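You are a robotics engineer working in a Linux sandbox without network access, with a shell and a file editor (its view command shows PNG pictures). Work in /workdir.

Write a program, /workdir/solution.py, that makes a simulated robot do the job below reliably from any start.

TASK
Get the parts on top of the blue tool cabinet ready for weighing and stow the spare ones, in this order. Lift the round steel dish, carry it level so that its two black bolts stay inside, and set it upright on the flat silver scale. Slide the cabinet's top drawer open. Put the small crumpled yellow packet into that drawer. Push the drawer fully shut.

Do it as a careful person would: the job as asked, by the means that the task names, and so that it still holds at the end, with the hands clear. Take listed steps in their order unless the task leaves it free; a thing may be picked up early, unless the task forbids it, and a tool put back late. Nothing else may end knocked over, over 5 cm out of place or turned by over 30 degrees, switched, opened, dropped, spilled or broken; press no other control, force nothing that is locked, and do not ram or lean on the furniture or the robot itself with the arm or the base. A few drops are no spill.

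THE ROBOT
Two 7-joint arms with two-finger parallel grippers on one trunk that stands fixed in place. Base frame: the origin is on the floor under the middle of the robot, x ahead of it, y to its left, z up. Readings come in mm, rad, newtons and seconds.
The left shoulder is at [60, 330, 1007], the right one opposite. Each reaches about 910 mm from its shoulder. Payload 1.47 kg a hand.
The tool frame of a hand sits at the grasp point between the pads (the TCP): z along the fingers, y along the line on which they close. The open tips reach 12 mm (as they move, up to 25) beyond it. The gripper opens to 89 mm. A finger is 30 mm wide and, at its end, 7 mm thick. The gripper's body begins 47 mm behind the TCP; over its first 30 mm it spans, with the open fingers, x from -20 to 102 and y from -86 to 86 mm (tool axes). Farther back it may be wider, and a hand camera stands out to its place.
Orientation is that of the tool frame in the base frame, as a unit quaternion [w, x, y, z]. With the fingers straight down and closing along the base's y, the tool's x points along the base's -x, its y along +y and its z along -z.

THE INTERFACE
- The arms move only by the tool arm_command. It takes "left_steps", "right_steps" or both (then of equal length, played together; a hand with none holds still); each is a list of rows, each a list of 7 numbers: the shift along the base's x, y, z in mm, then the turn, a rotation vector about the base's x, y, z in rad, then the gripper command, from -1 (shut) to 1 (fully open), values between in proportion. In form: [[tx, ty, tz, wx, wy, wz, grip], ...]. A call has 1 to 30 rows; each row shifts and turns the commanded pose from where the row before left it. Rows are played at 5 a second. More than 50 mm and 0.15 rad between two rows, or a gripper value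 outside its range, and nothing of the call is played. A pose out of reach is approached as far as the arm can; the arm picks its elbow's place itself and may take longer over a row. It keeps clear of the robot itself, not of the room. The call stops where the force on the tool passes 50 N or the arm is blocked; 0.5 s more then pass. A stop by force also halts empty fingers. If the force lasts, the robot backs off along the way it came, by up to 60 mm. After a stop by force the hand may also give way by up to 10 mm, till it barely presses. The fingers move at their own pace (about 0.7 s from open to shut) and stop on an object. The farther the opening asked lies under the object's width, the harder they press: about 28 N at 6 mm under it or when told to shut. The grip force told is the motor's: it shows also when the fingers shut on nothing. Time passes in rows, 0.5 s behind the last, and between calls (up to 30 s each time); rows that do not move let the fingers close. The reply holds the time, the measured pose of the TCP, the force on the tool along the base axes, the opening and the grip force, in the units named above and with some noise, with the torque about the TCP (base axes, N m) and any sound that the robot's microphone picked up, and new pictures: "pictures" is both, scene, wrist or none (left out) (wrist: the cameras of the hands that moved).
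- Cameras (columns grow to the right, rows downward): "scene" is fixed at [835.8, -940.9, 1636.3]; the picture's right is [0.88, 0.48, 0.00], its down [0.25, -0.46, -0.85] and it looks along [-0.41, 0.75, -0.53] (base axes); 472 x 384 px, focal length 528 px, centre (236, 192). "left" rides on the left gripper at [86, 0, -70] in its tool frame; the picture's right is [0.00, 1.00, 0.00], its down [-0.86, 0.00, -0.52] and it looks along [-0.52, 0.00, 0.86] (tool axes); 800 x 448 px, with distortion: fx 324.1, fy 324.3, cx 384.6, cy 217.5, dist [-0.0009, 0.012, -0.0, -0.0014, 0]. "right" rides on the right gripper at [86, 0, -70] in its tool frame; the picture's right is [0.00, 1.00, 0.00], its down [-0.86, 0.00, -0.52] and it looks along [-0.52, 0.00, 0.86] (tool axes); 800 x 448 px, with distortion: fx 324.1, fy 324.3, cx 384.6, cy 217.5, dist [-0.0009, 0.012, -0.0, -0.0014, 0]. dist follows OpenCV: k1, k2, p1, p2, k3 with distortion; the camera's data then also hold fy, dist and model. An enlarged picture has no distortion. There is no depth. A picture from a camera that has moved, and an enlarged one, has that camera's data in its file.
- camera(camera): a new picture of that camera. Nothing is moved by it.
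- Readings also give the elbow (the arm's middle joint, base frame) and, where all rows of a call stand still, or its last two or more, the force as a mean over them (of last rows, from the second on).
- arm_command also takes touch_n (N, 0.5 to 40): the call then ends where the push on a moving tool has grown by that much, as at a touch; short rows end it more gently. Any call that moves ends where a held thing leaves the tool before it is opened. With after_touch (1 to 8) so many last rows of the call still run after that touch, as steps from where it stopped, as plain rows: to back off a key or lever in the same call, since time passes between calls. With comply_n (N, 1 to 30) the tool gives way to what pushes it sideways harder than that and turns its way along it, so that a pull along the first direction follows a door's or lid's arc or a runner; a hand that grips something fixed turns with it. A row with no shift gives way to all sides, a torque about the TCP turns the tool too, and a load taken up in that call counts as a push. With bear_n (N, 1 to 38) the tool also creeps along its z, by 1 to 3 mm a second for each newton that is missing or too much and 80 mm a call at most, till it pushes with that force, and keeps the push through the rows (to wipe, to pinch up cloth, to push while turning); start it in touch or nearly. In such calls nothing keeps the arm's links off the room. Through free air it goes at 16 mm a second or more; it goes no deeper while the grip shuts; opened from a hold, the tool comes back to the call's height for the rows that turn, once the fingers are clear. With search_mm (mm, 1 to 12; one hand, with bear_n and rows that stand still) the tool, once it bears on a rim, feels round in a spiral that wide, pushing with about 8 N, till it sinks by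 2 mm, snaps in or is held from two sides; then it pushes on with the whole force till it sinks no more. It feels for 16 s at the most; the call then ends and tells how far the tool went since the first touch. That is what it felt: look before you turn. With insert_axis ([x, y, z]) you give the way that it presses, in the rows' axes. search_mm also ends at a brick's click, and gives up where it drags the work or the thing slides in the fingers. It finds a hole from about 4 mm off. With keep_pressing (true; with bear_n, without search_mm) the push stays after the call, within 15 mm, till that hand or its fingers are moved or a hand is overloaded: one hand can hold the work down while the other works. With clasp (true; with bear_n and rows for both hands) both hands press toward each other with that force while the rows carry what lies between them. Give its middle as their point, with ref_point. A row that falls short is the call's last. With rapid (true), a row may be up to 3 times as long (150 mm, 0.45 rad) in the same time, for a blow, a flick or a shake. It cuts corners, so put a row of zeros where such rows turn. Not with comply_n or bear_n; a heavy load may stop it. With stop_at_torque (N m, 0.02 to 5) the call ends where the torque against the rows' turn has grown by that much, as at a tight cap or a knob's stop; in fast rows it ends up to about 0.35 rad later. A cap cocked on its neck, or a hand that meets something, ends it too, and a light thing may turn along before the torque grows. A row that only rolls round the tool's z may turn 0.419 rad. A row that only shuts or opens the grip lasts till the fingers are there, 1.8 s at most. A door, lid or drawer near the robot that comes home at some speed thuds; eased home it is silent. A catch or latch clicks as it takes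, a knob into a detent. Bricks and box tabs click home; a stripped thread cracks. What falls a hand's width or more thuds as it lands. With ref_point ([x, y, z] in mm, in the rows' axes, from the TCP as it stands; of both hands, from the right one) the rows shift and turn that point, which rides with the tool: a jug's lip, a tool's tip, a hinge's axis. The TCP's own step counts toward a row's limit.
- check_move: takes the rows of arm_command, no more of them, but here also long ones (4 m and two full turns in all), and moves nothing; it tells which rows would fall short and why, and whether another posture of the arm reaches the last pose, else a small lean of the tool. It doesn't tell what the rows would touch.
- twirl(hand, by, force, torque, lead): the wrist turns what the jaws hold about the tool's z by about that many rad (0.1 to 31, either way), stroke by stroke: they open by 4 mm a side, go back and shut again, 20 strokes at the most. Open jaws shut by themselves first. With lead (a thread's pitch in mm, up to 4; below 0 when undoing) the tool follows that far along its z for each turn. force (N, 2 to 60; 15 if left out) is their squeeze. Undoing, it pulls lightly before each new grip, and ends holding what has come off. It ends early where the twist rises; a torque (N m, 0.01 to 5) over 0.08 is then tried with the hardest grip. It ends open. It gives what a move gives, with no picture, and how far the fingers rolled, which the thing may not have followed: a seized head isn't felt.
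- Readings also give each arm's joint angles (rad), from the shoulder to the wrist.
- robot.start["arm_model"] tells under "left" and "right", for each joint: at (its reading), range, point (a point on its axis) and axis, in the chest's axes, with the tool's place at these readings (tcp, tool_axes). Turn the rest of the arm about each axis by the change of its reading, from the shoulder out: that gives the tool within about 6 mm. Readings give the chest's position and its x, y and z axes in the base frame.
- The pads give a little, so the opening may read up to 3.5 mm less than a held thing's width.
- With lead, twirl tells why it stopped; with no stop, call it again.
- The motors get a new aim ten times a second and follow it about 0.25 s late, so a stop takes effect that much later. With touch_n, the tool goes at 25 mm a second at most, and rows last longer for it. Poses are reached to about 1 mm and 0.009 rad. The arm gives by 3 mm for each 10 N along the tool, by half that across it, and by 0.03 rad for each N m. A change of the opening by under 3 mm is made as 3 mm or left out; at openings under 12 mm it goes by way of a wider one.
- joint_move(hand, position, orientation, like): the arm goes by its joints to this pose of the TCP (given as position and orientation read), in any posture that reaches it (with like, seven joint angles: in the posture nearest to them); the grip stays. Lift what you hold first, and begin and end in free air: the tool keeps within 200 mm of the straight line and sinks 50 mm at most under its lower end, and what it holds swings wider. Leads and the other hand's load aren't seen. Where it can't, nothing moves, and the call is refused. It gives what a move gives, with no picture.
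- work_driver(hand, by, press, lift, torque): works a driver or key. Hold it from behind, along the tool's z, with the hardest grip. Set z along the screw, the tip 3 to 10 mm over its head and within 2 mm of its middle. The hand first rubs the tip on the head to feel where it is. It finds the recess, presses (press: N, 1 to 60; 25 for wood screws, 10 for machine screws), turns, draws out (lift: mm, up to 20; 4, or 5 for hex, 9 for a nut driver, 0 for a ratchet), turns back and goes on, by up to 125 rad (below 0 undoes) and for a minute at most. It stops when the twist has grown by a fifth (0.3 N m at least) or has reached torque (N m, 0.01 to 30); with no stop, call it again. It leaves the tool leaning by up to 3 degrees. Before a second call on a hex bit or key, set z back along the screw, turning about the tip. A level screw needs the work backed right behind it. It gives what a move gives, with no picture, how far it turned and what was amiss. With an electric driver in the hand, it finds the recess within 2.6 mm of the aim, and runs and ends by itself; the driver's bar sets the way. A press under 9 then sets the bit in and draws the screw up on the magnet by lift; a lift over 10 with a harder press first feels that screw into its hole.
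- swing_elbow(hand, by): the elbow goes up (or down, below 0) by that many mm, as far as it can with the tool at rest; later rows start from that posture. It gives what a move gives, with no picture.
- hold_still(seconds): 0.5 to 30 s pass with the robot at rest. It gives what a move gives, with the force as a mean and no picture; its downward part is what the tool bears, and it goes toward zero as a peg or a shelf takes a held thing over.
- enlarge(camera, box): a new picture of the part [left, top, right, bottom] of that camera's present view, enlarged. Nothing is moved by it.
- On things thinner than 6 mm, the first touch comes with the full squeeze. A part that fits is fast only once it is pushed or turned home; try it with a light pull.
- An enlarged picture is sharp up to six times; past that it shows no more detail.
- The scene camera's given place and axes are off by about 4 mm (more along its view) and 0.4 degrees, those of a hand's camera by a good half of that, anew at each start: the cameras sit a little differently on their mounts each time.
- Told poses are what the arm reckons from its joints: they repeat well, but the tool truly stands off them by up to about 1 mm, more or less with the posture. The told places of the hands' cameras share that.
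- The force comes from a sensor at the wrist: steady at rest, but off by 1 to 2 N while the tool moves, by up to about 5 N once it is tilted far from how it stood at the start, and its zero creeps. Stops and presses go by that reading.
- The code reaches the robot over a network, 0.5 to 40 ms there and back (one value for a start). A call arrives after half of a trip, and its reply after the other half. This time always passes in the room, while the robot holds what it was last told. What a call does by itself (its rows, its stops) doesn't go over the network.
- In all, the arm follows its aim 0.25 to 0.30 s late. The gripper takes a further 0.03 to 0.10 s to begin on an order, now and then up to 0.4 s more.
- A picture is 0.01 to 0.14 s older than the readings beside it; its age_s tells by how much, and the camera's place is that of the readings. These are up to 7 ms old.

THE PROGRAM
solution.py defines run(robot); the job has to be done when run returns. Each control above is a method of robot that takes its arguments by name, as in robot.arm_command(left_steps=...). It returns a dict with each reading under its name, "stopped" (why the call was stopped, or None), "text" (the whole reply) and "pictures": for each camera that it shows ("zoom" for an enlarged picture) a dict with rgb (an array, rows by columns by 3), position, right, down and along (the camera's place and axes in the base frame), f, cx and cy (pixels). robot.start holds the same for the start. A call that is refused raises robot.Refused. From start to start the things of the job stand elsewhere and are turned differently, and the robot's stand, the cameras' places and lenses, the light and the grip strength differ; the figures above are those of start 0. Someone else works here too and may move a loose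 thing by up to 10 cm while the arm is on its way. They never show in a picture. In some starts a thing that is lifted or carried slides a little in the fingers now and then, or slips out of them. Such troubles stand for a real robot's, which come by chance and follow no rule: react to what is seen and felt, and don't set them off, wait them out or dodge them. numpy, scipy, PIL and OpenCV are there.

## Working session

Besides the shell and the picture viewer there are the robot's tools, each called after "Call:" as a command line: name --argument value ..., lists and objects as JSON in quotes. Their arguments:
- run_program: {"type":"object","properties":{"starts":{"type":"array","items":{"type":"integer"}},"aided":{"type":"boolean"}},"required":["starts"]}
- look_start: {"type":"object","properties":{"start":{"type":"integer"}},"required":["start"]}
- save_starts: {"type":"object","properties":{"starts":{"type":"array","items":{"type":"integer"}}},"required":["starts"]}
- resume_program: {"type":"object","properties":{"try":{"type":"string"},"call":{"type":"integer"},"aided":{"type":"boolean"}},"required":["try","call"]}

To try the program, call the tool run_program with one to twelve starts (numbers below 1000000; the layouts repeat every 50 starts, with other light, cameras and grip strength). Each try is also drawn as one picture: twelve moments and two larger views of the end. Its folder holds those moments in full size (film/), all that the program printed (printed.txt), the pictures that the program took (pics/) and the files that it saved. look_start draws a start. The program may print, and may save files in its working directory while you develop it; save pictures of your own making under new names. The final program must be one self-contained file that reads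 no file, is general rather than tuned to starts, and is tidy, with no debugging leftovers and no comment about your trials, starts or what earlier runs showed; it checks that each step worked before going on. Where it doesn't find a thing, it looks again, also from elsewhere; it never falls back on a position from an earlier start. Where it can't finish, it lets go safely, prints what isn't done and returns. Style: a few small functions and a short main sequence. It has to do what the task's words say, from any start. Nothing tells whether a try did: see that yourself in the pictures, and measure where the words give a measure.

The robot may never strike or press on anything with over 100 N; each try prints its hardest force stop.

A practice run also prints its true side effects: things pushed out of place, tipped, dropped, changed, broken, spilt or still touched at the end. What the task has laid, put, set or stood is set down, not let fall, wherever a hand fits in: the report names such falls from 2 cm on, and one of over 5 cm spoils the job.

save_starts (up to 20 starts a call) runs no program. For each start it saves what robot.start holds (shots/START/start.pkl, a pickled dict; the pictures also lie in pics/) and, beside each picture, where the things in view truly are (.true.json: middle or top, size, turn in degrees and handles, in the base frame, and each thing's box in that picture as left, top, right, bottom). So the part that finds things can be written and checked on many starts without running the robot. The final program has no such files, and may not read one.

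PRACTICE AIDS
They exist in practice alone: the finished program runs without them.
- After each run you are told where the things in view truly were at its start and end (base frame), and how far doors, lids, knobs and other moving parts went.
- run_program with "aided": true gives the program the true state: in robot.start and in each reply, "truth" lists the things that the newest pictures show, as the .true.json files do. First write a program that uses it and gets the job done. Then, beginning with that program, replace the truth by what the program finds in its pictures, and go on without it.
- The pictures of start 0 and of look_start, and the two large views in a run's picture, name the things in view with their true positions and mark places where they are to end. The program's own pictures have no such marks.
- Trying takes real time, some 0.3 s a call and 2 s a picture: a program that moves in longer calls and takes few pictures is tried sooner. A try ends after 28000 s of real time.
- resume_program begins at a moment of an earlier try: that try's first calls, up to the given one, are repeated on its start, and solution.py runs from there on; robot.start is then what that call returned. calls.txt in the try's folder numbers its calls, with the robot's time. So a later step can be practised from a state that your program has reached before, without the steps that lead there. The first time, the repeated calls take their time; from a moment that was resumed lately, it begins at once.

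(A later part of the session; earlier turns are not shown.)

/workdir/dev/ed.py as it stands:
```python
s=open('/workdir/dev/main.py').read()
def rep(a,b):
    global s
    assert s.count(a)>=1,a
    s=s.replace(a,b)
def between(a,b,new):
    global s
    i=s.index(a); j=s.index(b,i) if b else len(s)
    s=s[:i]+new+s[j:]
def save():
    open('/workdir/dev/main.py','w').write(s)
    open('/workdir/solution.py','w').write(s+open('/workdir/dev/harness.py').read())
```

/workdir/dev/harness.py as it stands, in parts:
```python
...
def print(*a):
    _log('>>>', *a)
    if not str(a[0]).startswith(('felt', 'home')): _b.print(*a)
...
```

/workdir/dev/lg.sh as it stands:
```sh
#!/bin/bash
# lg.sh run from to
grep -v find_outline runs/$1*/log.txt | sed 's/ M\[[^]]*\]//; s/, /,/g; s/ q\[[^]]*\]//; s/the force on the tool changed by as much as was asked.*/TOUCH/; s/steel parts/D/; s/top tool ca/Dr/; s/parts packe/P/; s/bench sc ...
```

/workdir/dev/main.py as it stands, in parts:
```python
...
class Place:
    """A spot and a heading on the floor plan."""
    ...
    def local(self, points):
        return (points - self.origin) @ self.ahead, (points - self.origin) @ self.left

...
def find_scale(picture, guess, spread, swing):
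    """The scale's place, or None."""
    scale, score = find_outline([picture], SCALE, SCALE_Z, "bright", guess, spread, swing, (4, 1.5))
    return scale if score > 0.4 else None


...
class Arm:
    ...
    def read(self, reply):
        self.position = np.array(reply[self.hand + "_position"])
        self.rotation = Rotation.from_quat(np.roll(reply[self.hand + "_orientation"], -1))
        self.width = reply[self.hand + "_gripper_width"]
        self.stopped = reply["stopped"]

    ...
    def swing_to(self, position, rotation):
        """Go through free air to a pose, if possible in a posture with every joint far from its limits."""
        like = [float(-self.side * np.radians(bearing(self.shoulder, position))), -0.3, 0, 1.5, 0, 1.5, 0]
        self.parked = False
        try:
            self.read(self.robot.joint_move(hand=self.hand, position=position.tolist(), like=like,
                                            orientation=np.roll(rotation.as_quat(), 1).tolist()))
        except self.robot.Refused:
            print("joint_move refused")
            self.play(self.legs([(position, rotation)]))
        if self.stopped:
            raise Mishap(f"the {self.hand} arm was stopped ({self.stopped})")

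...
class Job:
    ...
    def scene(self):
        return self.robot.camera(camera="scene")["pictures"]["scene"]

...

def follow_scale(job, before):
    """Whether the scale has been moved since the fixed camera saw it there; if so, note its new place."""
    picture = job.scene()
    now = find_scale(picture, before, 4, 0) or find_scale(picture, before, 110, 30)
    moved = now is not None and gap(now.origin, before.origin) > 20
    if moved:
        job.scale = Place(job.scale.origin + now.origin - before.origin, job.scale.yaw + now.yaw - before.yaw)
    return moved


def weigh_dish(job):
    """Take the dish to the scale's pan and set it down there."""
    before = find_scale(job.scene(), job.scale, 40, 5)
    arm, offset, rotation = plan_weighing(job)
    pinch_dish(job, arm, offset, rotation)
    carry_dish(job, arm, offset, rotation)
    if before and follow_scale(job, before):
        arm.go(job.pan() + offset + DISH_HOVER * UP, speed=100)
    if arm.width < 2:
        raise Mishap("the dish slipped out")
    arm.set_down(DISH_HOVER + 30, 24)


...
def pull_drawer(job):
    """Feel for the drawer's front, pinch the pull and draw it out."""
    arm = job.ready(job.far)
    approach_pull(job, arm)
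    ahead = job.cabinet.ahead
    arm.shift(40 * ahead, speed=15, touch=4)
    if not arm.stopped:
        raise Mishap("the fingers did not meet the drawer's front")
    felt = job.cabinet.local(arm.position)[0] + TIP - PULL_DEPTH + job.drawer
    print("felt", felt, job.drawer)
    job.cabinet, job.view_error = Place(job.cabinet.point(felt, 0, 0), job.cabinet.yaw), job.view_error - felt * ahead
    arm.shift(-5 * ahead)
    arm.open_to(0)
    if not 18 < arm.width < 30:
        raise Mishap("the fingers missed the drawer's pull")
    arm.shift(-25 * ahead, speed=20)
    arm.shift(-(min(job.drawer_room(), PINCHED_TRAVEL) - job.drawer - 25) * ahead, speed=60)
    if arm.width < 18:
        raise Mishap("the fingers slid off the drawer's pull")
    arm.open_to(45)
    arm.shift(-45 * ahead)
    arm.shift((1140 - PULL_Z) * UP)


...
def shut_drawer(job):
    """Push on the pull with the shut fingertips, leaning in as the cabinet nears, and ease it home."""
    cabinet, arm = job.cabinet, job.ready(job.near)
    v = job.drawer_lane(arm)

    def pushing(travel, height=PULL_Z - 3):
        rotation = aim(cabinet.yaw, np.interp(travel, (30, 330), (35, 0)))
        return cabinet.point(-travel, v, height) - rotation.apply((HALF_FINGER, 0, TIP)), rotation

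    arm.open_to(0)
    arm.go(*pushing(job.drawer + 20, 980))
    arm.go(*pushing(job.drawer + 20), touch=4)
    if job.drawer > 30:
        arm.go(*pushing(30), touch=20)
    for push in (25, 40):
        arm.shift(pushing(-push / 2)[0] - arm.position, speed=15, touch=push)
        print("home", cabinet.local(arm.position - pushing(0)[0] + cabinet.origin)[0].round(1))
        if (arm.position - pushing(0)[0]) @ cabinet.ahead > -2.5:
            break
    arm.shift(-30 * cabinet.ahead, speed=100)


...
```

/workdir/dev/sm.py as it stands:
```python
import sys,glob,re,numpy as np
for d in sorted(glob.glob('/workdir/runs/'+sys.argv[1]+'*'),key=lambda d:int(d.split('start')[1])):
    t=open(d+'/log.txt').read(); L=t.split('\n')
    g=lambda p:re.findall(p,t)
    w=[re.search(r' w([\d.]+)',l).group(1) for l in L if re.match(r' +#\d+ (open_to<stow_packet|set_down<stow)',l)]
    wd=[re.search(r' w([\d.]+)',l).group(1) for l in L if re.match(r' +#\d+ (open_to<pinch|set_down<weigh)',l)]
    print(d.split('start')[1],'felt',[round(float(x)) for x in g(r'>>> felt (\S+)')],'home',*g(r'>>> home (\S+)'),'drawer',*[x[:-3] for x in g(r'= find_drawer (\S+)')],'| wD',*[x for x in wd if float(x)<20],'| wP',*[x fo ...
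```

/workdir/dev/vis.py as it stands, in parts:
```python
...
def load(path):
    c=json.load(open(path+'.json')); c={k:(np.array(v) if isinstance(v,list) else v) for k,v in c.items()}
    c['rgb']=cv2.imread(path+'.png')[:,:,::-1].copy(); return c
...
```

Call:
run_program --starts '[77,83,85,86,87,88,89,106,114,119,126,127]' --aided true

```text
start 77: the program ran to its end; ended at 182 s after 99 calls; force stops 0; side effects: none; picture: runs/025_start77/film.png
truly, at the start (base frame, mm): steel parts dish middle [780.0, -130.0, 977.0], turned 90.0 degrees; bench scale pan top [742.0, 80.0, 978.0], turned 90.0 degrees; top tool cabinet drawer middle [719.0, -50.0, 872.0], slid to 0.0 (shut 0.0, open 375.0); parts packet middle [908.0, 230.0, 979.0], turned -7.0 degrees
truly, at the end (base frame, mm): steel parts dish middle [742.0, 79.0, 995.0], turned 91.0 degrees; bench scale pan top [742.0, 80.0, 978.0], turned 90.0 degrees; top tool cabinet drawer middle [719.0, -50.0, 872.0], slid to 0.0 (shut 0.0, open 375.0); parts packet middle [751.0, -192.0, 871.0], turned -29.0 degrees
truly, parts that move: top tool cabinet drawer slides from 0 (shut) to 375 (open) mm: 0 at the start, 0 to 297.5 on the way, 0 at the end; second tool cabinet drawer slides from 0 (shut) to 375 (open) mm: 0 at the start, 0 to 0 on the way, 0 at the end; bench scale tare button slides from 0 (shut) to 2 (open) mm: -0 at the start, -0 to -0 on the way, -0 at the end; third tool cabinet drawer slides from 0 (shut) to 375 (open) mm: 0 at the start, 0 to 0 on the way, 0 at the end; fourth tool cabinet drawer slides from 0 (shut) to 375 (open) mm: 0 at the start, 0 to 0 on the way, 0 at the end
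Done.

start 83: the program ran to its end; ended at 171 s after 94 calls; force stops 0; side effects: none; picture: runs/025_start83/film.png
truly, at the start (base frame, mm): steel parts dish middle [428.0, -612.0, 977.0], turned 45.0 degrees; bench scale pan top [549.0, -436.0, 978.0], turned 45.0 degrees; top tool cabinet drawer middle [438.0, -509.0, 872.0], slid to 0.0 (shut 0.0, open 375.0); parts packet middle [675.0, -371.0, 979.0], turned 157.0 degrees; black bolt middle [437.0, -603.0, 978.0], turned 47.0 degrees; black bolt middle [412.0, -612.0, 978.0], turned 47.0 degrees; bench scale middle [562.0, -449.0, 969.0], turned 45.0 degrees; bench scale tare button middle [662.0, -471.0, 979.0], slid to -0.0 (shut 0.0, open 2.0)
truly, at the end (base frame, mm): steel parts dish middle [545.0, -441.0, 995.0], turned 46.0 degrees; bench scale pan top [549.0, -436.0, 978.0], turned 45.0 degrees; top tool cabinet drawer middle [438.0, -509.0, 872.0], slid to 0.0 (shut 0.0, open 375.0); parts packet middle [570.0, -346.0, 871.0], turned 163.0 degrees; oil can middle [449.0, -874.0, 1053.0], turned 65.0 degrees; black bolt middle [530.0, -441.0, 996.0], turned 47.0 degrees; black bolt middle [555.0, -432.0, 996.0], turned 47.0 degrees
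truly, parts that move: top tool cabinet drawer slides from 0 (shut) to 375 (open) mm: 0 at the start, 0 to 151.6 on the way, 0 at the end; bench scale tare button slides from 0 (shut) to 2 (open) mm: -0 at the start, -0 to -0 on the way, -0 at the end; second tool cabinet drawer slides from 0 (shut) to 375 (open) mm: 0 at the start, 0 to 0 on the way, 0 at the end; third tool cabinet drawer slides from 0 (shut) to 375 (open) mm: 0 at the start, 0 to 0 on the way, 0 at the end; fourth tool cabinet drawer slides from 0 (shut) to 375 (open) mm: 0 at the start, 0 to 0 on the way, 0 at the end
joint_move refused
joint_move refused
joint_move refused
Done.

start 85: the program ran to its end; ended at 176 s after 93 calls; force stops 0; side effects: none; picture: runs/025_start85/film.png
truly, at the start (base frame, mm): steel parts dish middle [716.0, -130.0, 977.0], turned 90.0 degrees; bench scale pan top [678.0, 80.0, 978.0], turned 90.0 degrees; top tool cabinet drawer middle [719.0, -50.0, 872.0], slid to 0.0 (shut 0.0, open 375.0); parts packet middle [857.0, 171.0, 979.0], turned -38.0 degrees; bench scale middle [696.0, 80.0, 969.0], turned 90.0 degrees
truly, at the end (base frame, mm): steel parts dish middle [679.0, 84.0, 995.0], turned 92.0 degrees; bench scale pan top [678.0, 80.0, 978.0], turned 90.0 degrees; top tool cabinet drawer middle [719.0, -50.0, 872.0], slid to -0.0 (shut 0.0, open 375.0); parts packet middle [744.0, -184.0, 871.0], turned -41.0 degrees
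truly, parts that move: top tool cabinet drawer slides from 0 (shut) to 375 (open) mm: 0 at the start, 0 to 299.3 on the way, -0 at the end; second tool cabinet drawer slides from 0 (shut) to 375 (open) mm: 0 at the start, 0 to 0 on the way, 0 at the end; bench scale tare button slides from 0 (shut) to 2 (open) mm: -0 at the start, -0 to -0 on the way, -0 at the end; third tool cabinet drawer slides from 0 (shut) to 375 (open) mm: 0 at the start, 0 to 0 on the way, 0 at the end; fourth tool cabinet drawer slides from 0 (shut) to 375 (open) mm: 0 at the start, 0 to 0 on the way, 0 at the end
Done.

start 86: the program ran to its end; ended at 157 s after 85 calls; force stops 0; side effects: none; picture: runs/025_start86/film.png
truly, at the start (base frame, mm): steel parts dish middle [394.0, -578.0, 977.0], turned 45.0 degrees; bench scale pan top [515.0, -402.0, 978.0], turned 45.0 degrees; top tool cabinet drawer middle [438.0, -509.0, 872.0], slid to 0.0 (shut 0.0, open 375.0); parts packet middle [711.0, -354.0, 979.0], turned -148.0 degrees; black bolt middle [378.0, -578.0, 978.0], turned 47.0 degrees; black bolt middle [403.0, -569.0, 978.0], turned 47.0 degrees; bench scale middle [528.0, -415.0, 969.0], turned 45.0 degrees; bench scale tare button middle [628.0, -437.0, 979.0], slid to -0.0 (shut 0.0, open 2.0); oil can middle [415.0, -840.0, 1053.0], turned 65.0 degrees; second tool cabinet drawer middle [438.0, -509.0, 779.0], slid to 0.0 (shut 0.0, open 375.0)
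truly, at the end (base frame, mm): steel parts dish middle [514.0, -404.0, 995.0], turned 44.0 degrees; bench scale pan top [515.0, -402.0, 978.0], turned 45.0 degrees; top tool cabinet drawer middle [438.0, -509.0, 872.0], slid to 0.0 (shut 0.0, open 375.0); parts packet middle [540.0, -357.0, 871.0], turned -58.0 degrees; oil can middle [415.0, -840.0, 1053.0], turned 65.0 degrees; black bolt middle [498.0, -404.0, 996.0], turned 46.0 degrees; black bolt middle [524.0, -394.0, 996.0], turned 46.0 degrees; bench scale middle [528.0, -415.0, 969.0], turned 45.0 degrees
truly, parts that move: top tool cabinet drawer slides from 0 (shut) to 375 (open) mm: 0 at the start, 0 to 151 on the way, 0 at the end; bench scale tare button slides from 0 (shut) to 2 (open) mm: -0 at the start, -0 to -0 on the way, -0 at the end; second tool cabinet drawer slides from 0 (shut) to 375 (open) mm: 0 at the start, 0 to 0 on the way, 0 at the end; third tool cabinet drawer slides from 0 (shut) to 375 (open) mm: 0 at the start, 0 to 0 on the way, 0 at the end; fourth tool cabinet drawer slides from 0 (shut) to 375 (open) mm: 0 at the start, 0 to 0 on the way, 0 at the end
joint_move refused
#29 ['swing_to', 'view'] right hand out of reach, approached as far as the arm can: row 3 (row 3: joint 5, 6 at its end (1 is at the shoulder); short by 1.0 mm and 0.052 rad)
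joint_move refused
Done.

start 87: the program ran to its end; ended at 169 s after 93 calls; force stops 0; side effects: none; picture: runs/025_start87/film.png
truly, at the start (base frame, mm): steel parts dish middle [720.0, -130.0, 977.0], turned 90.0 degrees; bench scale pan top [682.0, 80.0, 978.0], turned 90.0 degrees; top tool cabinet drawer middle [669.0, -50.0, 872.0], slid to 0.0 (shut 0.0, open 375.0); parts packet middle [858.0, 222.0, 979.0], turned -89.0 degrees; bench scale middle [700.0, 80.0, 969.0], turned 90.0 degrees; black bolt middle [709.0, -142.0, 978.0], turned 92.0 degrees
truly, at the end (base frame, mm): steel parts dish middle [683.0, 79.0, 995.0], turned 93.0 degrees; bench scale pan top [682.0, 80.0, 978.0], turned 90.0 degrees; top tool cabinet drawer middle [669.0, -50.0, 872.0], slid to 0.0 (shut 0.0, open 375.0); parts packet middle [694.0, -182.0, 871.0], turned -99.0 degrees
truly, parts that move: top tool cabinet drawer slides from 0 (shut) to 375 (open) mm: 0 at the start, 0 to 298.2 on the way, 0 at the end; second tool cabinet drawer slides from 0 (shut) to 375 (open) mm: 0 at the start, 0 to 0 on the way, 0 at the end; bench scale tare button slides from 0 (shut) to 2 (open) mm: -0 at the start, -0 to -0 on the way, -0 at the end; third tool cabinet drawer slides from 0 (shut) to 375 (open) mm: 0 at the start, 0 to 0 on the way, 0 at the end; fourth tool cabinet drawer slides from 0 (shut) to 375 (open) mm: 0 at the start, 0 to 0 on the way, 0 at the end
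Done.

start 88: the program ran to its end; ended at 169 s after 92 calls; force stops 0; side effects: none; picture: runs/025_start88/film.png
truly, at the start (base frame, mm): steel parts dish middle [739.0, -80.0, 977.0], turned 90.0 degrees; bench scale pan top [701.0, 130.0, 978.0], turned 90.0 degrees; top tool cabinet drawer middle [669.0, 0.0, 872.0], slid to 0.0 (shut 0.0, open 375.0); parts packet middle [660.0, 305.0, 979.0], turned -125.0 degrees
truly, at the end (base frame, mm): steel parts dish middle [692.0, 127.0, 995.0], turned 85.0 degrees; bench scale pan top [701.0, 130.0, 978.0], turned 90.0 degrees; top tool cabinet drawer middle [669.0, 0.0, 872.0], slid to -0.0 (shut 0.0, open 375.0)
truly, parts that move: top tool cabinet drawer slides from 0 (shut) to 375 (open) mm: 0 at the start, 0 to 298.7 on the way, -0 at the end; bench scale tare button slides from 0 (shut) to 2 (open) mm: -0 at the start, -0 to -0 on the way, -0 at the end; second tool cabinet drawer slides from 0 (shut) to 375 (open) mm: 0 at the start, 0 to 0 on the way, 0 at the end; third tool cabinet drawer slides from 0 (shut) to 375 (open) mm: 0 at the start, 0 to 0 on the way, 0 at the end; fourth tool cabinet drawer slides from 0 (shut) to 375 (open) mm: 0 at the start, 0 to 0 on the way, 0 at the end
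Done.

start 89: the program ran to its end; ended at 195 s after 113 calls; force stops 0; side effects: none; picture: runs/025_start89/film.png
truly, at the start (base frame, mm): steel parts dish middle [662.0, -130.0, 977.0], turned 90.0 degrees; bench scale pan top [627.0, 80.0, 978.0], turned 90.0 degrees; top tool cabinet drawer middle [669.0, -50.0, 872.0], slid to 0.0 (shut 0.0, open 375.0); parts packet middle [730.0, 217.0, 979.0], turned -129.0 degrees; black bolt middle [651.0, -142.0, 978.0], turned 92.0 degrees; bench scale middle [645.0, 80.0, 969.0], turned 90.0 degrees; black bolt middle [662.0, -117.0, 978.0], turned 92.0 degrees; bench scale tare button middle [731.0, 135.0, 979.0], slid to -0.0 (shut 0.0, open 2.0)
truly, at the end (base frame, mm): steel parts dish middle [629.0, 81.0, 995.0], turned 96.0 degrees; bench scale pan top [627.0, 80.0, 978.0], turned 90.0 degrees; top tool cabinet drawer middle [669.0, -50.0, 872.0], slid to 0.0 (shut 0.0, open 375.0); parts packet middle [622.0, 102.0, 871.0], turned -100.0 degrees
truly, parts that move: top tool cabinet drawer slides from 0 (shut) to 375 (open) mm: 0 at the start, 0 to 298.7 on the way, 0 at the end; bench scale tare button slides from 0 (shut) to 2 (open) mm: -0 at the start, -0 to -0 on the way, -0 at the end; second tool cabinet drawer slides from 0 (shut) to 375 (open) mm: 0 at the start, 0 to 0 on the way, 0 at the end; third tool cabinet drawer slides from 0 (shut) to 375 (open) mm: 0 at the start, 0 to 0 on the way, 0 at the end; fourth tool cabinet drawer slides from 0 (shut) to 375 (open) mm: 0 at the start, 0 to 0 on the way, 0 at the end
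Done.

start 106: the program ran to its end; ended at 178 s after 93 calls; force stops 0; side effects: none; picture: runs/025_start106/film.png
truly, at the start (base frame, mm): steel parts dish middle [728.0, -180.0, 977.0], turned 90.0 degrees; bench scale pan top [690.0, 30.0, 978.0], turned 90.0 degrees; top tool cabinet drawer middle [669.0, -100.0, 872.0], slid to 0.0 (shut 0.0, open 375.0); parts packet middle [850.0, 206.0, 979.0], turned 165.0 degrees; bench scale middle [708.0, 30.0, 969.0], turned 90.0 degrees
truly, at the end (base frame, mm): steel parts dish middle [690.0, 32.0, 995.0], turned 91.0 degrees; bench scale pan top [690.0, 30.0, 978.0], turned 90.0 degrees; top tool cabinet drawer middle [669.0, -100.0, 872.0], slid to -0.0 (shut 0.0, open 375.0); parts packet middle [705.0, -242.0, 871.0], turned 142.0 degrees
truly, parts that move: top tool cabinet drawer slides from 0 (shut) to 375 (open) mm: 0 at the start, 0 to 298.7 on the way, -0 at the end; second tool cabinet drawer slides from 0 (shut) to 375 (open) mm: 0 at the start, 0 to 0 on the way, 0 at the end; bench scale tare button slides from 0 (shut) to 2 (open) mm: -0 at the start, -0 to -0 on the way, -0 at the end; third tool cabinet drawer slides from 0 (shut) to 375 (open) mm: 0 at the start, 0 to 0 on the way, 0 at the end; fourth tool cabinet drawer slides from 0 (shut) to 375 (open) mm: 0 at the start, 0 to 0 on the way, 0 at the end
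Done.

start 114: the program ran to its end; ended at 172 s after 93 calls; force stops 0; side effects: none; picture: runs/025_start114/film.png
truly, at the start (base frame, mm): steel parts dish middle [728.0, -130.0, 977.0], turned 90.0 degrees; bench scale pan top [690.0, 80.0, 978.0], turned 90.0 degrees; top tool cabinet drawer middle [669.0, -50.0, 872.0], slid to 0.0 (shut 0.0, open 375.0); parts packet middle [866.0, 125.0, 979.0], turned -16.0 degrees; bench scale middle [708.0, 80.0, 969.0], turned 90.0 degrees
truly, at the end (base frame, mm): steel parts dish middle [689.0, 80.0, 995.0], turned 92.0 degrees; bench scale pan top [690.0, 80.0, 978.0], turned 90.0 degrees; top tool cabinet drawer middle [669.0, -50.0, 872.0], slid to 0.0 (shut 0.0, open 375.0); parts packet middle [698.0, -193.0, 871.0], turned -39.0 degrees
truly, parts that move: top tool cabinet drawer slides from 0 (shut) to 375 (open) mm: 0 at the start, 0 to 298.1 on the way, 0 at the end; second tool cabinet drawer slides from 0 (shut) to 375 (open) mm: 0 at the start, 0 to 0 on the way, 0 at the end; bench scale tare button slides from 0 (shut) to 2 (open) mm: -0 at the start, -0 to -0 on the way, -0 at the end; third tool cabinet drawer slides from 0 (shut) to 375 (open) mm: 0 at the start, 0 to 0 on the way, 0 at the end; fourth tool cabinet drawer slides from 0 (shut) to 375 (open) mm: 0 at the start, 0 to 0 on the way, 0 at the end
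Done.

start 119: the program ran to its end; ended at 182 s after 94 calls; force stops 0; side effects: none; picture: runs/025_start119/film.png
truly, at the start (base frame, mm): steel parts dish middle [735.0, -80.0, 977.0], turned 90.0 degrees; bench scale pan top [697.0, 130.0, 978.0], turned 90.0 degrees; top tool cabinet drawer middle [669.0, 0.0, 872.0], slid to 0.0 (shut 0.0, open 375.0); parts packet middle [875.0, 182.0, 979.0], turned 174.0 degrees; bench scale middle [715.0, 130.0, 969.0], turned 90.0 degrees
truly, at the end (base frame, mm): steel parts dish middle [695.0, 129.0, 995.0], turned 93.0 degrees; bench scale pan top [697.0, 130.0, 978.0], turned 90.0 degrees; top tool cabinet drawer middle [669.0, 0.0, 872.0], slid to 0.0 (shut 0.0, open 375.0); parts packet middle [696.0, -141.0, 871.0], turned 149.0 degrees
truly, parts that move: top tool cabinet drawer slides from 0 (shut) to 375 (open) mm: 0 at the start, 0 to 298.6 on the way, 0 at the end; bench scale tare button slides from 0 (shut) to 2 (open) mm: -0 at the start, -0 to -0 on the way, -0 at the end; second tool cabinet drawer slides from 0 (shut) to 375 (open) mm: 0 at the start, 0 to 0 on the way, 0 at the end; third tool cabinet drawer slides from 0 (shut) to 375 (open) mm: 0 at the start, 0 to 0 on the way, 0 at the end; fourth tool cabinet drawer slides from 0 (shut) to 375 (open) mm: 0 at the start, 0 to 0 on the way, 0 at the end
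Done.

start 126: the program ran to its end; ended at 176 s after 93 calls; force stops 0; side effects: none; picture: runs/025_start126/film.png
truly, at the start (base frame, mm): steel parts dish middle [737.0, -130.0, 977.0], turned 90.0 degrees; bench scale pan top [699.0, 80.0, 978.0], turned 90.0 degrees; top tool cabinet drawer middle [669.0, -50.0, 872.0], slid to 0.0 (shut 0.0, open 375.0); parts packet middle [889.0, 154.0, 979.0], turned 66.0 degrees; bench scale middle [717.0, 80.0, 969.0], turned 90.0 degrees; black bolt middle [726.0, -142.0, 978.0], turned 92.0 degrees
truly, at the end (base frame, mm): steel parts dish middle [701.0, 81.0, 995.0], turned 94.0 degrees; bench scale pan top [699.0, 80.0, 978.0], turned 90.0 degrees; top tool cabinet drawer middle [669.0, -50.0, 872.0], slid to -0.0 (shut 0.0, open 375.0); parts packet middle [705.0, -179.0, 871.0], turned 52.0 degrees
truly, parts that move: top tool cabinet drawer slides from 0 (shut) to 375 (open) mm: 0 at the start, 0 to 299.2 on the way, -0 at the end; second tool cabinet drawer slides from 0 (shut) to 375 (open) mm: 0 at the start, 0 to 0 on the way, 0 at the end; bench scale tare button slides from 0 (shut) to 2 (open) mm: -0 at the start, -0 to -0 on the way, -0 at the end; third tool cabinet drawer slides from 0 (shut) to 375 (open) mm: 0 at the start, 0 to 0 on the way, 0 at the end; fourth tool cabinet drawer slides from 0 (shut) to 375 (open) mm: 0 at the start, 0 to 0 on the way, 0 at the end
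Done.

start 127: the program ran to its end; ended at 174 s after 93 calls; force stops 0; side effects: none; picture: runs/025_start127/film.png
truly, at the start (base frame, mm): steel parts dish middle [780.0, -130.0, 977.0], turned 90.0 degrees; bench scale pan top [742.0, 80.0, 978.0], turned 90.0 degrees; top tool cabinet drawer middle [719.0, -50.0, 872.0], slid to 0.0 (shut 0.0, open 375.0); parts packet middle [908.0, 230.0, 979.0], turned -7.0 degrees
truly, at the end (base frame, mm): steel parts dish middle [744.0, 79.0, 995.0], turned 90.0 degrees; bench scale pan top [742.0, 80.0, 978.0], turned 90.0 degrees; top tool cabinet drawer middle [719.0, -50.0, 872.0], slid to 0.0 (shut 0.0, open 375.0); parts packet middle [758.0, -191.0, 871.0], turned -13.0 degrees
truly, parts that move: top tool cabinet drawer slides from 0 (shut) to 375 (open) mm: 0 at the start, 0 to 298.1 on the way, 0 at the end; second tool cabinet drawer slides from 0 (shut) to 375 (open) mm: 0 at the start, 0 to 0 on the way, 0 at the end; bench scale tare button slides from 0 (shut) to 2 (open) mm: -0 at the start, -0 to -0 on the way, -0 at the end; third tool cabinet drawer slides from 0 (shut) to 375 (open) mm: 0 at the start, 0 to 0 on the way, 0 at the end; fourth tool cabinet drawer slides from 0 (shut) to 375 (open) mm: 0 at the start, 0 to 0 on the way, 0 at the end
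Done.
```

```bash
cd /workdir; python3 dev/sm.py 025; dev/lg.sh 025_start89 10 52 170; for r in 025_start86 025_start83; do grep -E "swing_to|refused" runs/$r/log.txt | cut -c1-200 | sed 's/ M\[[^]]*\]//; s/ F\[[^]]*\]//; s/, /,/g' | cut -c1-140; echo; done
```

```text
77 felt [0] home 0.6 drawer 0 164 298 298 0 | wD 5.6 5.6 | wP 44.0 43.6 | bolts 933 953 986 | P [751,-192,871] 
83 felt [-4] home 1.4 drawer 2 153 152 2 | wD 5.2 4.7 | wP 43.9 43.7 | bolts 808 853 854 | P [570,-346,871] refusedrefusedrefused
85 felt [-4] home 1.0 drawer 1 166 302 302 2 | wD 5.8 5.8 | wP 44.3 44.3 | bolts 868 899 919 | P [744,-184,871] 
86 felt [0] home 1.2 drawer 0 150 150 -1 | wD 5.6 5.6 | wP 44.0 44.0 | bolts 802 833 850 | P [540,-357,871] refusedrefused
87 felt [0] home 0.6 drawer -1 165 302 302 -2 | wD 5.6 5.6 | wP 36.1 35.6 | bolts 935 984 963 | P [694,-182,871] 
88 felt [5] home 1.2 drawer 1 164 298 298 1 | wD 3.9 3.9 | wP 40.3 40.3 | bolts 836 852 861 | P [632,173,871] 
89 felt [-5] home 1.1 drawer 1 166 302 303 1 | wD 5.5 5.5 4.5 4.5 | wP 35.2 35.2 | bolts 895 914 910 | P [622,102,871] 
106 felt [0] home 1.4 drawer -1 162 298 297 -1 | wD 5.6 5.6 | wP 46.5 43.2 | bolts 897 949 954 | P [705,-242,871] 
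114 felt [0] home 0.2 drawer 0 165 299 299 0 | wD 5.6 5.6 | wP 42.5 42.5 | bolts 876 884 899 | P [698,-193,871] 
119 felt [2] home 1.1 drawer 0 164 299 299 -1 | wD 5.2 5.2 | wP 42.4 42.0 | bolts 925 960 956 | P [696,-141,871] 
126 felt [-3] home 1.4 drawer 1 167 303 303 1 | wD 5.6 5.6 | wP 35.6 35.6 | bolts 886 930 938 | P [705,-179,871] 
127 felt [-1] home 0.4 drawer 0 165 299 299 0 | wD 5.7 5.7 | wP 44.0 44.0 | bolts 900 973 954 | P [758,-191,871] 
#10 go<pinch_dish<weigh_dish r t19.1 [590.8,-155.9,1054.6] F[-0.5,0.1,1.0] w24.0
#11 look<sight_dish<pinch_dish D:[662.0,-130.0,977.0] Dr:0.0 P:[730.0,217.0,979.0] S:[645.0,80.0,969.0]
= find_dish [ 660. -126.  964.]/0
#12 go<pinch_dish<weigh_dish r t20.7 [593.5,-147.6,1031.6] F[-0.3,0.2,0.7] w24.0
#13 go<pinch_dish<weigh_dish r t22.7 [605.6,-144.3,998.7] F[-0.2,0.1,0.7] w24.0
#14 open_to<pinch_dish<weigh_dish r t23.6 [605.5,-144.5,998.6] F[-0.2,-0.3,0.6] w5.5
#15 look<sight_dish<carry_dish D:[662.0,-126.0,978.0]/1 Dr:0.0 P:[730.0,217.0,979.0] S:[645.0,80.0,969.0]
= find_dish [ 658. -122.  965.]/0
#16 go<carry_dish<weigh_dish r t25.0 [603.7,-143.5,1009.5] F[0.1,0.1,-1.4] w5.5
#17 look<sight_dish<carry_dish D:[660.0,-125.0,987.0]/1 Dr:0.0 P:[730.0,217.0,979.0] S:[645.0,80.0,969.0]
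= find_dish [ 657.2 -122.   973.9]/0
#18 go<carry_dish<weigh_dish r t26.8 [597.0,-86.5,1011.8] F[0.1,0.3,-1.4] w5.5
#19 look<sight_dish<carry_dish D:[653.0,-69.0,990.0]/1 Dr:0.0 P:[730.0,217.0,979.0] S:[645.0,80.0,969.0]
= find_dish [649.5 -65.  977.2]/0
#20 carry_dish<weigh_dish r t29.9 [574.5,64.2,1038.0] F[0.0,-0.1,-1.1] w5.5
#21 scene<follow_scale<weigh_dish D:[630.0,82.0,1016.0]/1 Dr:0.0 P:[730.0,217.0,979.0] S:[645.0,80.0,969.0]
= find_scale None
= find_scale Place([642.5  75.5],-0.82)
#22 go<weigh_dish r t31.2 [599.4,62.3,1037.2] F[-0.5,0.0,-1.2] w5.5
#23 set_down<weigh_dish r t33.2 [599.5,62.4,1017.1] F[-0.1,0.0,-1.0] w5.5 !! stopped in row 7 (right hand): TOUCH
#24 open_to<set_down<weigh_dish r t34.2 [599.6,62.4,1017.3] F[0.0,0.3,0.8] w24.0
#25 back_off<set_down<weigh_dish r t35.5 [578.4,56.2,1077.7] F[0.0,0.4,0.7] w24.0
#26 rise<use<view r t36.7 [577.8,55.8,1140.6] F[-0.1,0.3,0.6] w24.0
#27 swing_to<view<survey r t39.6 [458.0,-38.8,1299.4] F[-0.1,0.5,2.1] w24.0
#28 open_to<view<survey r t41.0 [458.0,-38.6,1299.6] F[-0.2,0.6,1.9] w88.8
#29 look<view<survey D:[656.0,80.0,995.0] Dr:0.0 P:[730.0,217.0,979.0] S:[645.0,80.0,969.0]
= find_scale Place([646.5  81. ],0.00)
= find_dish [663.5  85.  969. ]/0
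= find_dish [659.  82. 978.]/0
= find_dish [659.  82. 978.]/0
= find_bolts n=907
#30 scene<weigh_dish D:[656.0,80.0,995.0] Dr:0.0 P:[730.0,217.0,979.0] S:[645.0,80.0,969.0]
= find_scale Place([645.   75.5],-0.62)
#31 swing_to<park<use r t44.3 [223.7,-615.9,1220.4] F[-0.1,0.3,0.2] w88.8
#32 swing_to<ready<plan_weighing l t46.8 [353.1,87.8,1200.0] F[0.0,-0.1,0.1] w88.8
#33 can_follow<plan_weighing<weigh_dish every row is in reach
#34 open_to<pinch_dish<weigh_dish l t48.2 [353.3,88.3,1200.0] F[0.0,-0.1,0.2] w23.5
#35 go<pinch_dish<weigh_dish l t52.2 [587.2,112.9,1073.6] F[-0.1,-0.1,0.1] w23.5
#36 look<sight_dish<pinch_dish D:[656.0,80.0,995.0] Dr:0.0 P:[730.0,217.0,979.0] S:[645.0,80.0,969.0]
= find_dish [659.  80. 975.]/0
#37 go<pinch_dish<weigh_dish l t53.8 [594.1,106.1,1049.6] F[-0.1,0.0,0.2] w23.5
#38 go<pinch_dish<weigh_dish l t55.7 [605.3,103.1,1017.5] F[-0.1,-0.1,0.2] w23.5
#39 open_to<pinch_dish<weigh_dish l t56.9 [605.1,103.0,1016.5] F[-0.3,-0.3,0.2] w4.5
#40 carry_dish<weigh_dish l t58.3 [574.6,103.2,1036.6] F[0.2,-0.1,-2.1] w4.5
#41 scene<follow_scale<weigh_dish D:[628.0,81.0,1014.0]/2 Dr:0.0 P:[730.0,217.0,979.0] S:[645.0,80.0,969.0]
= find_scale Place([640.5  74.5],-0.62)
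#42 set_down<weigh_dish l t60.4 [574.9,103.1,1017.2] F[-0.1,-0.2,-1.4] w4.5 !! stopped in row 7 (left hand): TOUCH
#43 open_to<set_down<weigh_dish l t61.3 [574.9,103.1,1017.2] F[0.1,0.1,0.1] w24.0
#44 back_off<set_down<weigh_dish l t62.7 [554.4,112.2,1078.2] F[0.2,-0.1,-0.2] w24.0
#45 rise<park<use l t63.9 [555.0,112.2,1140.0] F[0.0,0.0,-0.1] w24.0
#46 swing_to<park<use l t66.6 [224.6,616.2,1220.1] F[0.1,-0.3,-0.1] w24.0
#47 swing_to<view<survey r t68.5 [458.0,-38.7,1300.2] F[0.1,0.8,1.8] w88.8
#48 look<view<survey D:[629.0,81.0,995.0] Dr:0.0 P:[730.0,217.0,979.0] S:[645.0,80.0,969.0]
= find_scale Place([646.5  81. ],0.00)
= find_dish [637.5  85.  969. ]/0
= find_dish [633.   83.5 978. ]/0
= find_dish [633.   83.5 978. ]/0
= find_bolts n=914
#49 swing_to<view<measure_drawer r t71.7 [458.9,-39.8,1299.9] F[-0.1,0.5,1.2] w88.8
#50 look<view<measure_drawer D:[629.0,81.0,995.0] Dr:0.0 P:[730.0,217.0,979.0] S:[645.0,80.0,969.0]
= find_drawer 1.00
#51 swing_to<park<use r t74.0 [224.5,-616.6,1220.2] F[-0.1,0.0,-0.4] w88.8
#52 swing_to<ready<pull_drawer l t76.5 [353.2,88.5,1200.0] F[0.1,-0.2,0.1] w24.0
   #1 swing_to<park<use l t4.2 [224.3,616.5,1219.6] w88.8 q[-1.1,-0.4,0.0,1.7,0.0,1.8,-0.0]
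   #2 swing_to<view<find_cabinet r t10.1 [289.6,-349.0,1300.0] w88.8 q[-0.0,-0.5,0.4,1.6,2.6,-1.5,-2.2]
   #4 swing_to<view<survey r t13.0 [287.5,-354.2,1300.1] w88.8 q[-0.1,-0.5,0.4,1.7,2.6,-1.5,-2.2]
   #7 swing_to<ready<plan_weighing r t20.6 [430.3,-415.0,1200.0] w88.8 q[-0.6,-0.5,0.2,1.9,0.1,1.5,-0.1]
   #26 swing_to<view<survey r t45.7 [287.2,-354.4,1299.4] w24.0 q[-0.1,-0.5,0.4,1.7,2.6,-1.5,-2.2]
>>> joint_move refused
   #29 swing_to<view<measure_drawer r t49.8 [287.5,-354.2,1298.8] w88.8 q[-0.7,-0.5,0.5,1.4,3.1,-1.7,-2.6] !! right hand out of reach,approa
   #31 swing_to<park<use r t56.4 [225.2,-615.4,1220.3] w88.8 q[-1.1,-0.4,0.0,1.7,0.0,1.8,-0.0]
   #32 swing_to<ready<pull_drawer l t59.6 [189.7,-27.0,1200.4] w88.8 q[0.9,-0.5,0.2,1.9,0.1,1.5,-0.1]
   #46 swing_to<park<use l t86.6 [224.5,615.6,1219.7] w45.1 q[-1.1,-0.4,0.0,1.7,0.0,1.8,-0.0]
   #47 swing_to<view<measure_drawer r t88.8 [286.5,-353.7,1300.5] w88.8 q[0.2,-0.8,0.1,1.9,-0.4,1.8,0.9]
   #49 swing_to<view<survey r t90.0 [286.5,-354.5,1300.3] w88.8 q[0.4,-1.0,0.2,2.1,-0.7,1.7,1.1]
   #51 swing_to<ready<hover_over_packet r t93.6 [430.6,-414.7,1200.1] w88.8 q[-0.6,-0.5,0.2,1.9,0.1,1.5,-0.1]
>>> joint_move refused
   #65 swing_to<view<survey r t123.9 [285.9,-355.4,1298.7] w72.0 q[-1.0,-1.4,0.3,2.1,0.3,1.4,0.1]
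   #68 swing_to<view<measure_drawer r t127.7 [287.1,-353.6,1299.9] w88.8 q[-0.3,-0.9,0.2,1.9,-0.2,1.7,0.6]
   #70 swing_to<ready<shut_drawer r t129.4 [430.9,-414.6,1199.7] w88.8 q[-0.6,-0.5,0.2,1.9,0.1,1.5,-0.1]
   #78 swing_to<view<measure_drawer r t151.5 [286.5,-354.1,1299.8] w0.0 q[-0.3,-0.9,0.2,1.9,-0.2,1.7,0.6]
   #81 swing_to<view<survey r t154.1 [286.8,-354.0,1299.8] w88.8 q[0.0,-1.1,0.2,2.1,-0.5,1.5,0.9]
   #83 swing_to<park r t157.4 [224.7,-616.3,1219.7] w88.8 q[-1.1,-0.4,0.0,1.7,0.0,1.8,-0.0]

   #1 swing_to<park<use l t4.4 [224.6,615.7,1220.3] w88.9 q[-1.1,-0.4,0.0,1.7,0.0,1.8,-0.0]
   #2 swing_to<view<find_cabinet r t11.3 [290.2,-369.3,1300.0] w88.9 q[0.1,-0.5,0.3,1.7,2.5,-1.5,-2.2]
   #4 swing_to<view<survey r t14.2 [287.6,-359.9,1300.0] w88.9 q[-0.0,-0.5,0.3,1.7,2.6,-1.5,-2.2]
   #7 swing_to<ready<plan_weighing r t22.4 [428.8,-421.9,1200.5] w88.9 q[-0.6,-0.5,0.2,1.9,0.1,1.5,-0.1]
   #26 swing_to<view<survey r t48.2 [287.3,-360.8,1299.9] w23.9 q[-0.0,-0.5,0.3,1.7,2.6,-1.5,-2.2]
>>> joint_move refused
   #29 swing_to<view<measure_drawer r t52.4 [287.9,-360.8,1299.3] w88.9 q[-0.7,-0.5,0.5,1.4,3.1,-1.7,-2.6]
   #31 swing_to<park<use r t59.3 [224.9,-615.7,1219.7] w88.9 q[-1.1,-0.4,0.0,1.7,0.0,1.8,-0.0]
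   #32 swing_to<ready<pull_drawer l t62.5 [189.0,-27.4,1200.5] w88.9 q[0.9,-0.5,0.2,1.9,0.1,1.5,-0.1]
   #46 swing_to<park<use l t90.7 [224.5,616.1,1219.6] w45.2 q[-1.1,-0.4,0.0,1.7,0.0,1.8,-0.0]
   #47 swing_to<view<measure_drawer r t92.8 [283.7,-357.5,1299.9] w88.9 q[0.2,-0.8,0.1,1.9,-0.4,1.8,0.9]
   #49 swing_to<view<survey r t94.1 [284.0,-357.4,1300.3] w88.9 q[0.4,-1.0,0.1,2.1,-0.7,1.7,1.1]
   #51 swing_to<ready<hover_over_packet r t97.5 [429.9,-418.5,1200.0] w88.9 q[-0.6,-0.5,0.2,1.9,0.1,1.5,-0.1]
   #57 swing_to<ready<hover_over_packet r t107.5 [428.8,-419.0,1200.1] w71.5 q[-0.6,-0.5,0.2,1.9,0.1,1.5,-0.1]
   #71 swing_to<view<survey r t133.7 [284.2,-357.4,1299.4] w72.3 q[-0.1,-0.5,0.4,1.7,2.6,-1.5,-2.2]
>>> joint_move refused
   #74 swing_to<view<locate_packet r t137.5 [285.2,-357.6,1299.3] w88.9 q[-0.7,-0.5,0.5,1.4,3.1,-1.7,-2.6]
>>> joint_move refused
   #76 swing_to<view<measure_drawer r t138.7 [285.1,-357.8,1299.2] w88.9 q[-0.7,-0.5,0.5,1.4,3.1,-1.7,-2.6]
   #78 swing_to<ready<shut_drawer r t143.6 [429.2,-419.2,1200.6] w88.9 q[-0.6,-0.5,0.2,1.9,0.1,1.5,-0.1]
   #86 swing_to<view<measure_drawer r t165.5 [283.9,-357.5,1299.7] w0.0 q[-0.3,-0.9,0.2,1.9,-0.2,1.7,0.6]
   #89 swing_to<view<survey r t168.1 [284.6,-357.4,1300.1] w88.9 q[-0.0,-1.1,0.2,2.1,-0.5,1.5,0.8]
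   #91 swing_to<park r t171.5 [225.0,-616.1,1219.9] w88.9 q[-1.1,-0.4,0.0,1.7,0.0,1.8,-0.0]
```

```bash
cd /workdir; grep -n -A3 -E "scene<" runs/025_start89/log.txt | cut -c1-150; ls runs/025_start89/pics | grep scene; grep -h -A1 "scene<weigh_dish" runs/02[1235]_*/log.txt | grep -o "find_outline.*" | grep -o "[0-9.]*)$" | tr -d ')' | sort -n | tr '\n' ' '; echo; grep -h -A1 "scene<follow_scale" runs/02[1235]_*/log.txt | grep -o "find_outline.*" | grep -o "[0-9.]*)$" | tr -d ')' | sort -n | tr '\n' ' '
```

```text
19:   #6 scene<weigh_dish steel parts:[662.0, -130.0, 977.0] top tool ca:0.0 parts packe:[730.0, 217.0, 979.0] bench scale:[645.0, 80.0, 969.0]
20-     = find_outline (Place([617.5  75.5],-0.62), 0.67)
21-     = find_scale Place([617.5  75.5],-0.62)
22-   #7 swing_to<ready<plan_weighing r t14.6 [378.3, -124.1, 1200.1] F[0.2, 0.0, 0.4] M[-0.01, 0.05, 0.0] w88.8 q[0.3, -0.5, 0.2, 1.9, 0.1, 1.5, -0.1
--
124:   #21 scene<follow_scale<weigh_dish steel parts:[630.0, 82.0, 1016.0]/1 top tool ca:0.0 parts packe:[730.0, 217.0, 979.0] bench scale:[645.0, 80.
125-     = find_outline (Place([618.   74.5],-0.62), 0.36)
126-     = find_scale None
127-     = find_outline (Place([642.5  75.5],-0.82), 0.50)
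--
146:   #30 scene<weigh_dish steel parts:[656.0, 80.0, 995.0] top tool ca:0.0 parts packe:[730.0, 217.0, 979.0] bench scale:[645.0, 80.0, 969.0]
147-     = find_outline (Place([645.   75.5],-0.62), 0.66)
148-     = find_scale Place([645.   75.5],-0.62)
149-   #31 swing_to<park<use r t44.3 [223.7, -615.9, 1220.4] F[-0.1, 0.3, 0.2] M[-0.02, -0.02, 0.01] w88.8 q[-1.1, -0.4, 0.0, 1.7, 0.0, 1.8, -0.0]
--
181:   #41 scene<follow_scale<weigh_dish steel parts:[628.0, 81.0, 1014.0]/2 top tool ca:0.0 parts packe:[730.0, 217.0, 979.0] bench scale:[645.0, 80.
182-     = find_outline (Place([640.5  74.5],-0.62), 0.43)
183-     = find_scale Place([640.5  74.5],-0.62)
184-   #42 set_down<weigh_dish l t60.4 [574.9, 103.1, 1017.2] F[-0.1, -0.2, -1.4] M[0.02, 0.06, -0.02] w4.5 q[0.0, 0.0, 0.4, 2.0, -0.0, 0.8, 1.6] !! s
000_scene.json
000_scene.png
007_scene.json
007_scene.png
024_scene.json
024_scene.png
035_scene.json
035_scene.png
048_scene.json
048_scene.png
0.54 0.66 0.66 0.67 0.67 0.67 0.69 0.70 0.72 0.74 0.74 0.75 0.84 0.84 0.86 0.86 0.87 0.87 0.87 0.88 0.89 0.89 0.90 0.90 0.90 0.90 0.91 0.91 0.91 0.92 0.93 0.93 0.93 0.93 0.94 0.94 0.94 0.94 0.95 0.95 0.95 0.95 0.96 0.96 0.96 0.96 0.96 0.96 0.97 
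0.31 0.36 0.43 0.45 0.48 0.48 0.50 0.54 0.55 0.55 0.55 0.57 0.58 0.59 0.63 0.66 0.67 0.69 0.70 0.70 0.70 0.71 0.71 0.71 0.71 0.71 0.72 0.72 0.72 0.72 0.72 0.73 0.73 0.73 0.73 0.74 0.74 0.75 0.75 0.75 0.76 0.76 0.76 0.76 0.77 0.78 0.81 0.82 0.85 
```

```bash
cd /workdir; python3 - <<'EOF'
from PIL import Image
ims=[Image.open(f'runs/025_start89/pics/{n}_scene.png').convert('RGB') for n in ('007','024','035')]
W=Image.new('RGB',(3*472,384))
for i,im in enumerate(ims): W.paste(im,(i*472,0))
W.save('/tmp/v.png')
EOF
```

```text
(no output)
```

View /tmp/v.png

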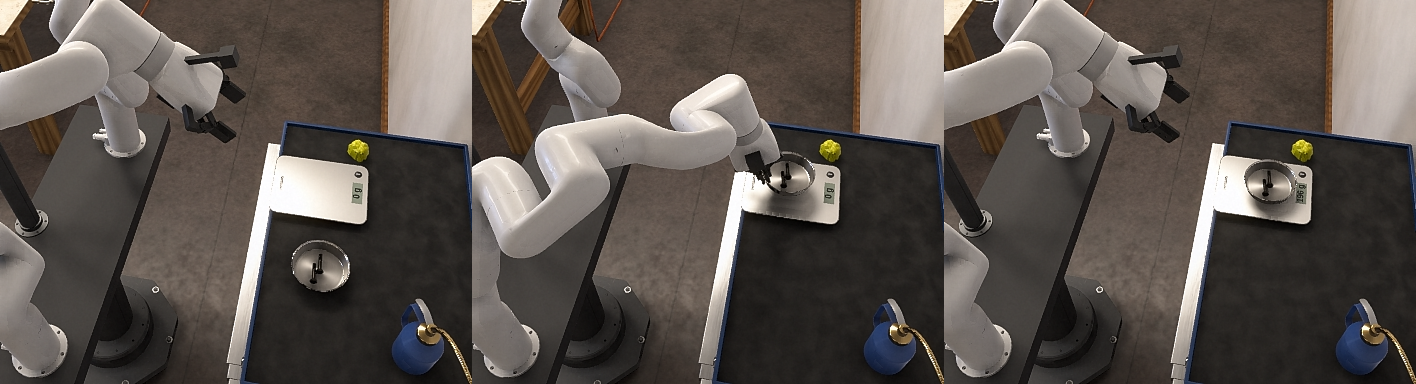

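```bash
cd /workdir; python3 - <<'EOF'
import re,glob,numpy as np
out=[]
for d in sorted(glob.glob('runs/0[12]*_start*')):
    try: L=open(d+'/log.txt').read().split('\n')
    except: continue
    last=None
    for i,l in enumerate(L):
        m=re.search(r'= find_scale Place\(\[\s*(\S+)\s+(\S+)\s*\],(\S+)\)',l)
        if m:
            p=np.array([float(x) for x in m.groups()])
            if 'scene<weigh_dish' in L[i-2] and last is not None:
                out.append((d[5:],*(p-last).round(1)))
            last=p
out.sort(key=lambda o:-max(abs(o[1]),abs(o[2])))
print(len(out)); print(*[tuple(map(str,o)) for o in out[:12]],sep='\n')
EOF
```

```text
176
('025_start85', '-38.5', '1.0', '-0.4')
('022_start68', '-34.5', '-7.0', '-0.4')
('021_start54', '-32.0', '-10.5', '-0.6')
('025_start89', '-30.5', '-5.5', '-0.6')
('018_start15', '-26.5', '-1.0', '0.4')
('023_start82', '18.5', '25.5', '0.0')
('019_start39', '-22.5', '-2.5', '0.4')
('012_start34', '0.0', '20.0', '2.1')
('023_start80', '-9.5', '-20.0', '1.0')
('019_start31', '-12.0', '18.5', '0.0')
('025_start119', '8.0', '-17.5', '-0.6')
('018_start15', '-17.0', '1.5', '0.0')
```

```bash
cd /workdir/dev; cat > /tmp/e.py <<'EOF'
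import sys; sys.path.insert(0,'/workdir/dev')
from ed import *
between('def follow_scale(job, before):','def weigh_dish','''def follow_scale(job, earlier):
    """Whether the scale has been moved since the fixed camera's earlier picture; if so, note its new place."""
    picture, before = job.scene(), find_scale(earlier, job.scale, 40, 5)
    if before is None or find_scale(picture, before, 4, 0):
        return False
    now = find_scale(picture, before, 110, 30)
    if now is None or find_scale(earlier, now, 4, 0):
        return False
    job.scale = Place(job.scale.origin + now.origin - before.origin, job.scale.yaw + now.yaw - before.yaw)
    return True


''')
rep('''    before = find_scale(job.scene(), job.scale, 40, 5)
''','''    earlier = job.scene()
''')
rep('if before and follow_scale(job, before):','if follow_scale(job, earlier):')
save()
EOF
python3 /tmp/e.py; cat > t_follow.py <<'EOF'
import re,glob,json,numpy as np,types
from PIL import Image
from main import *
def pic(f):
    j=json.load(open(f[:-4]+'.json')); j={k:(np.array(v) if isinstance(v,list) else v) for k,v in j.items()}
    j['rgb']=np.array(Image.open(f).convert('RGB')); return j
n=0
for d in sorted(glob.glob('../runs/01[89]_start*')+glob.glob('../runs/02*_start*')):
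    try: t=open(d+'/log.txt').read()
    except: continue
    if 'scene<follow_scale' not in t: continue
    a=t.index('scene<weigh_dish'); b=t.index('scene<follow_scale')
    k=t[:b].count('scene<')
    m=re.findall(r'= find_scale Place\(\[\s*(\S+)\s+(\S+)\s*\],(\S+)\)',t[:a])[-1]
    fs=sorted(glob.glob(d+'/pics/*_scene.png'))
    job=types.SimpleNamespace(scale=Place((float(m[0]),float(m[1])),float(m[2])),scene=lambda:pic(fs[k+1]))
    old=job.scale.origin; n+=1
    if follow_scale(job,pic(fs[k])): print(d,old,job.scale.origin)
print(n)
EOF
head -c 400 ../runs/025_start89/pics/007_scene.json; echo; time python3 t_follow.py
```

```text
{"position": [579.8, -677.4, 1949.0], "right": [0.985, 0.1728, 0.0], "down": [0.1388, -0.7915, -0.5951], "along": [-0.1028, 0.5862, -0.8036], "f": 527.5, "cx": 236.0, "cy": 192.0, "age_s": 0.097}
60
real	0m17.199s
user	0m15.866s
sys	0m1.246s
```

```bash
cd /workdir/dev; cat > /tmp/e.py <<'EOF'
import sys; sys.path.insert(0,'/workdir/dev')
from ed import *
rep('''            print("joint_move refused")
''','')
rep('''    print("felt", felt, job.drawer)
''','')
rep('''        print("home", cabinet.local(arm.position - pushing(0)[0] + cabinet.origin)[0].round(1))
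''','')
save()
EOF
python3 /tmp/e.py; grep -n "print" main.py; awk 'length>120{print FILENAME": "FNR": "length}' main.py; python3 -m pyflakes main.py 2>&1 | head; python3 - <<'EOF'
import re
s=open('/workdir/dev/main.py').read()
print([w for w in set(re.findall(r'\b[A-Z][A-Z_]+\b',s)) if len(re.findall(r'\b'+w+r'\b',s))<2], [w for w in re.findall(r'def (\w+)',s) if len(re.findall(r'\b'+w+r'\b',s))<2])
EOF
```

```text
791:            print(f"Looking again: {mishap}.")
809:        print("Done." if len(job.bolts) > 1.5 * BOLT_AREA else "Not done: a bolt seems to be missing from the dish.")
811:        print(f"Not done, as {mishap}: {'; '.join(name for name, *_ in to_do)}.")
python3.13: No module named pyflakes
['ZX', 'INTER_LINEAR', 'TCP', 'TM_CCORR', 'ZYX'] ['run']
```

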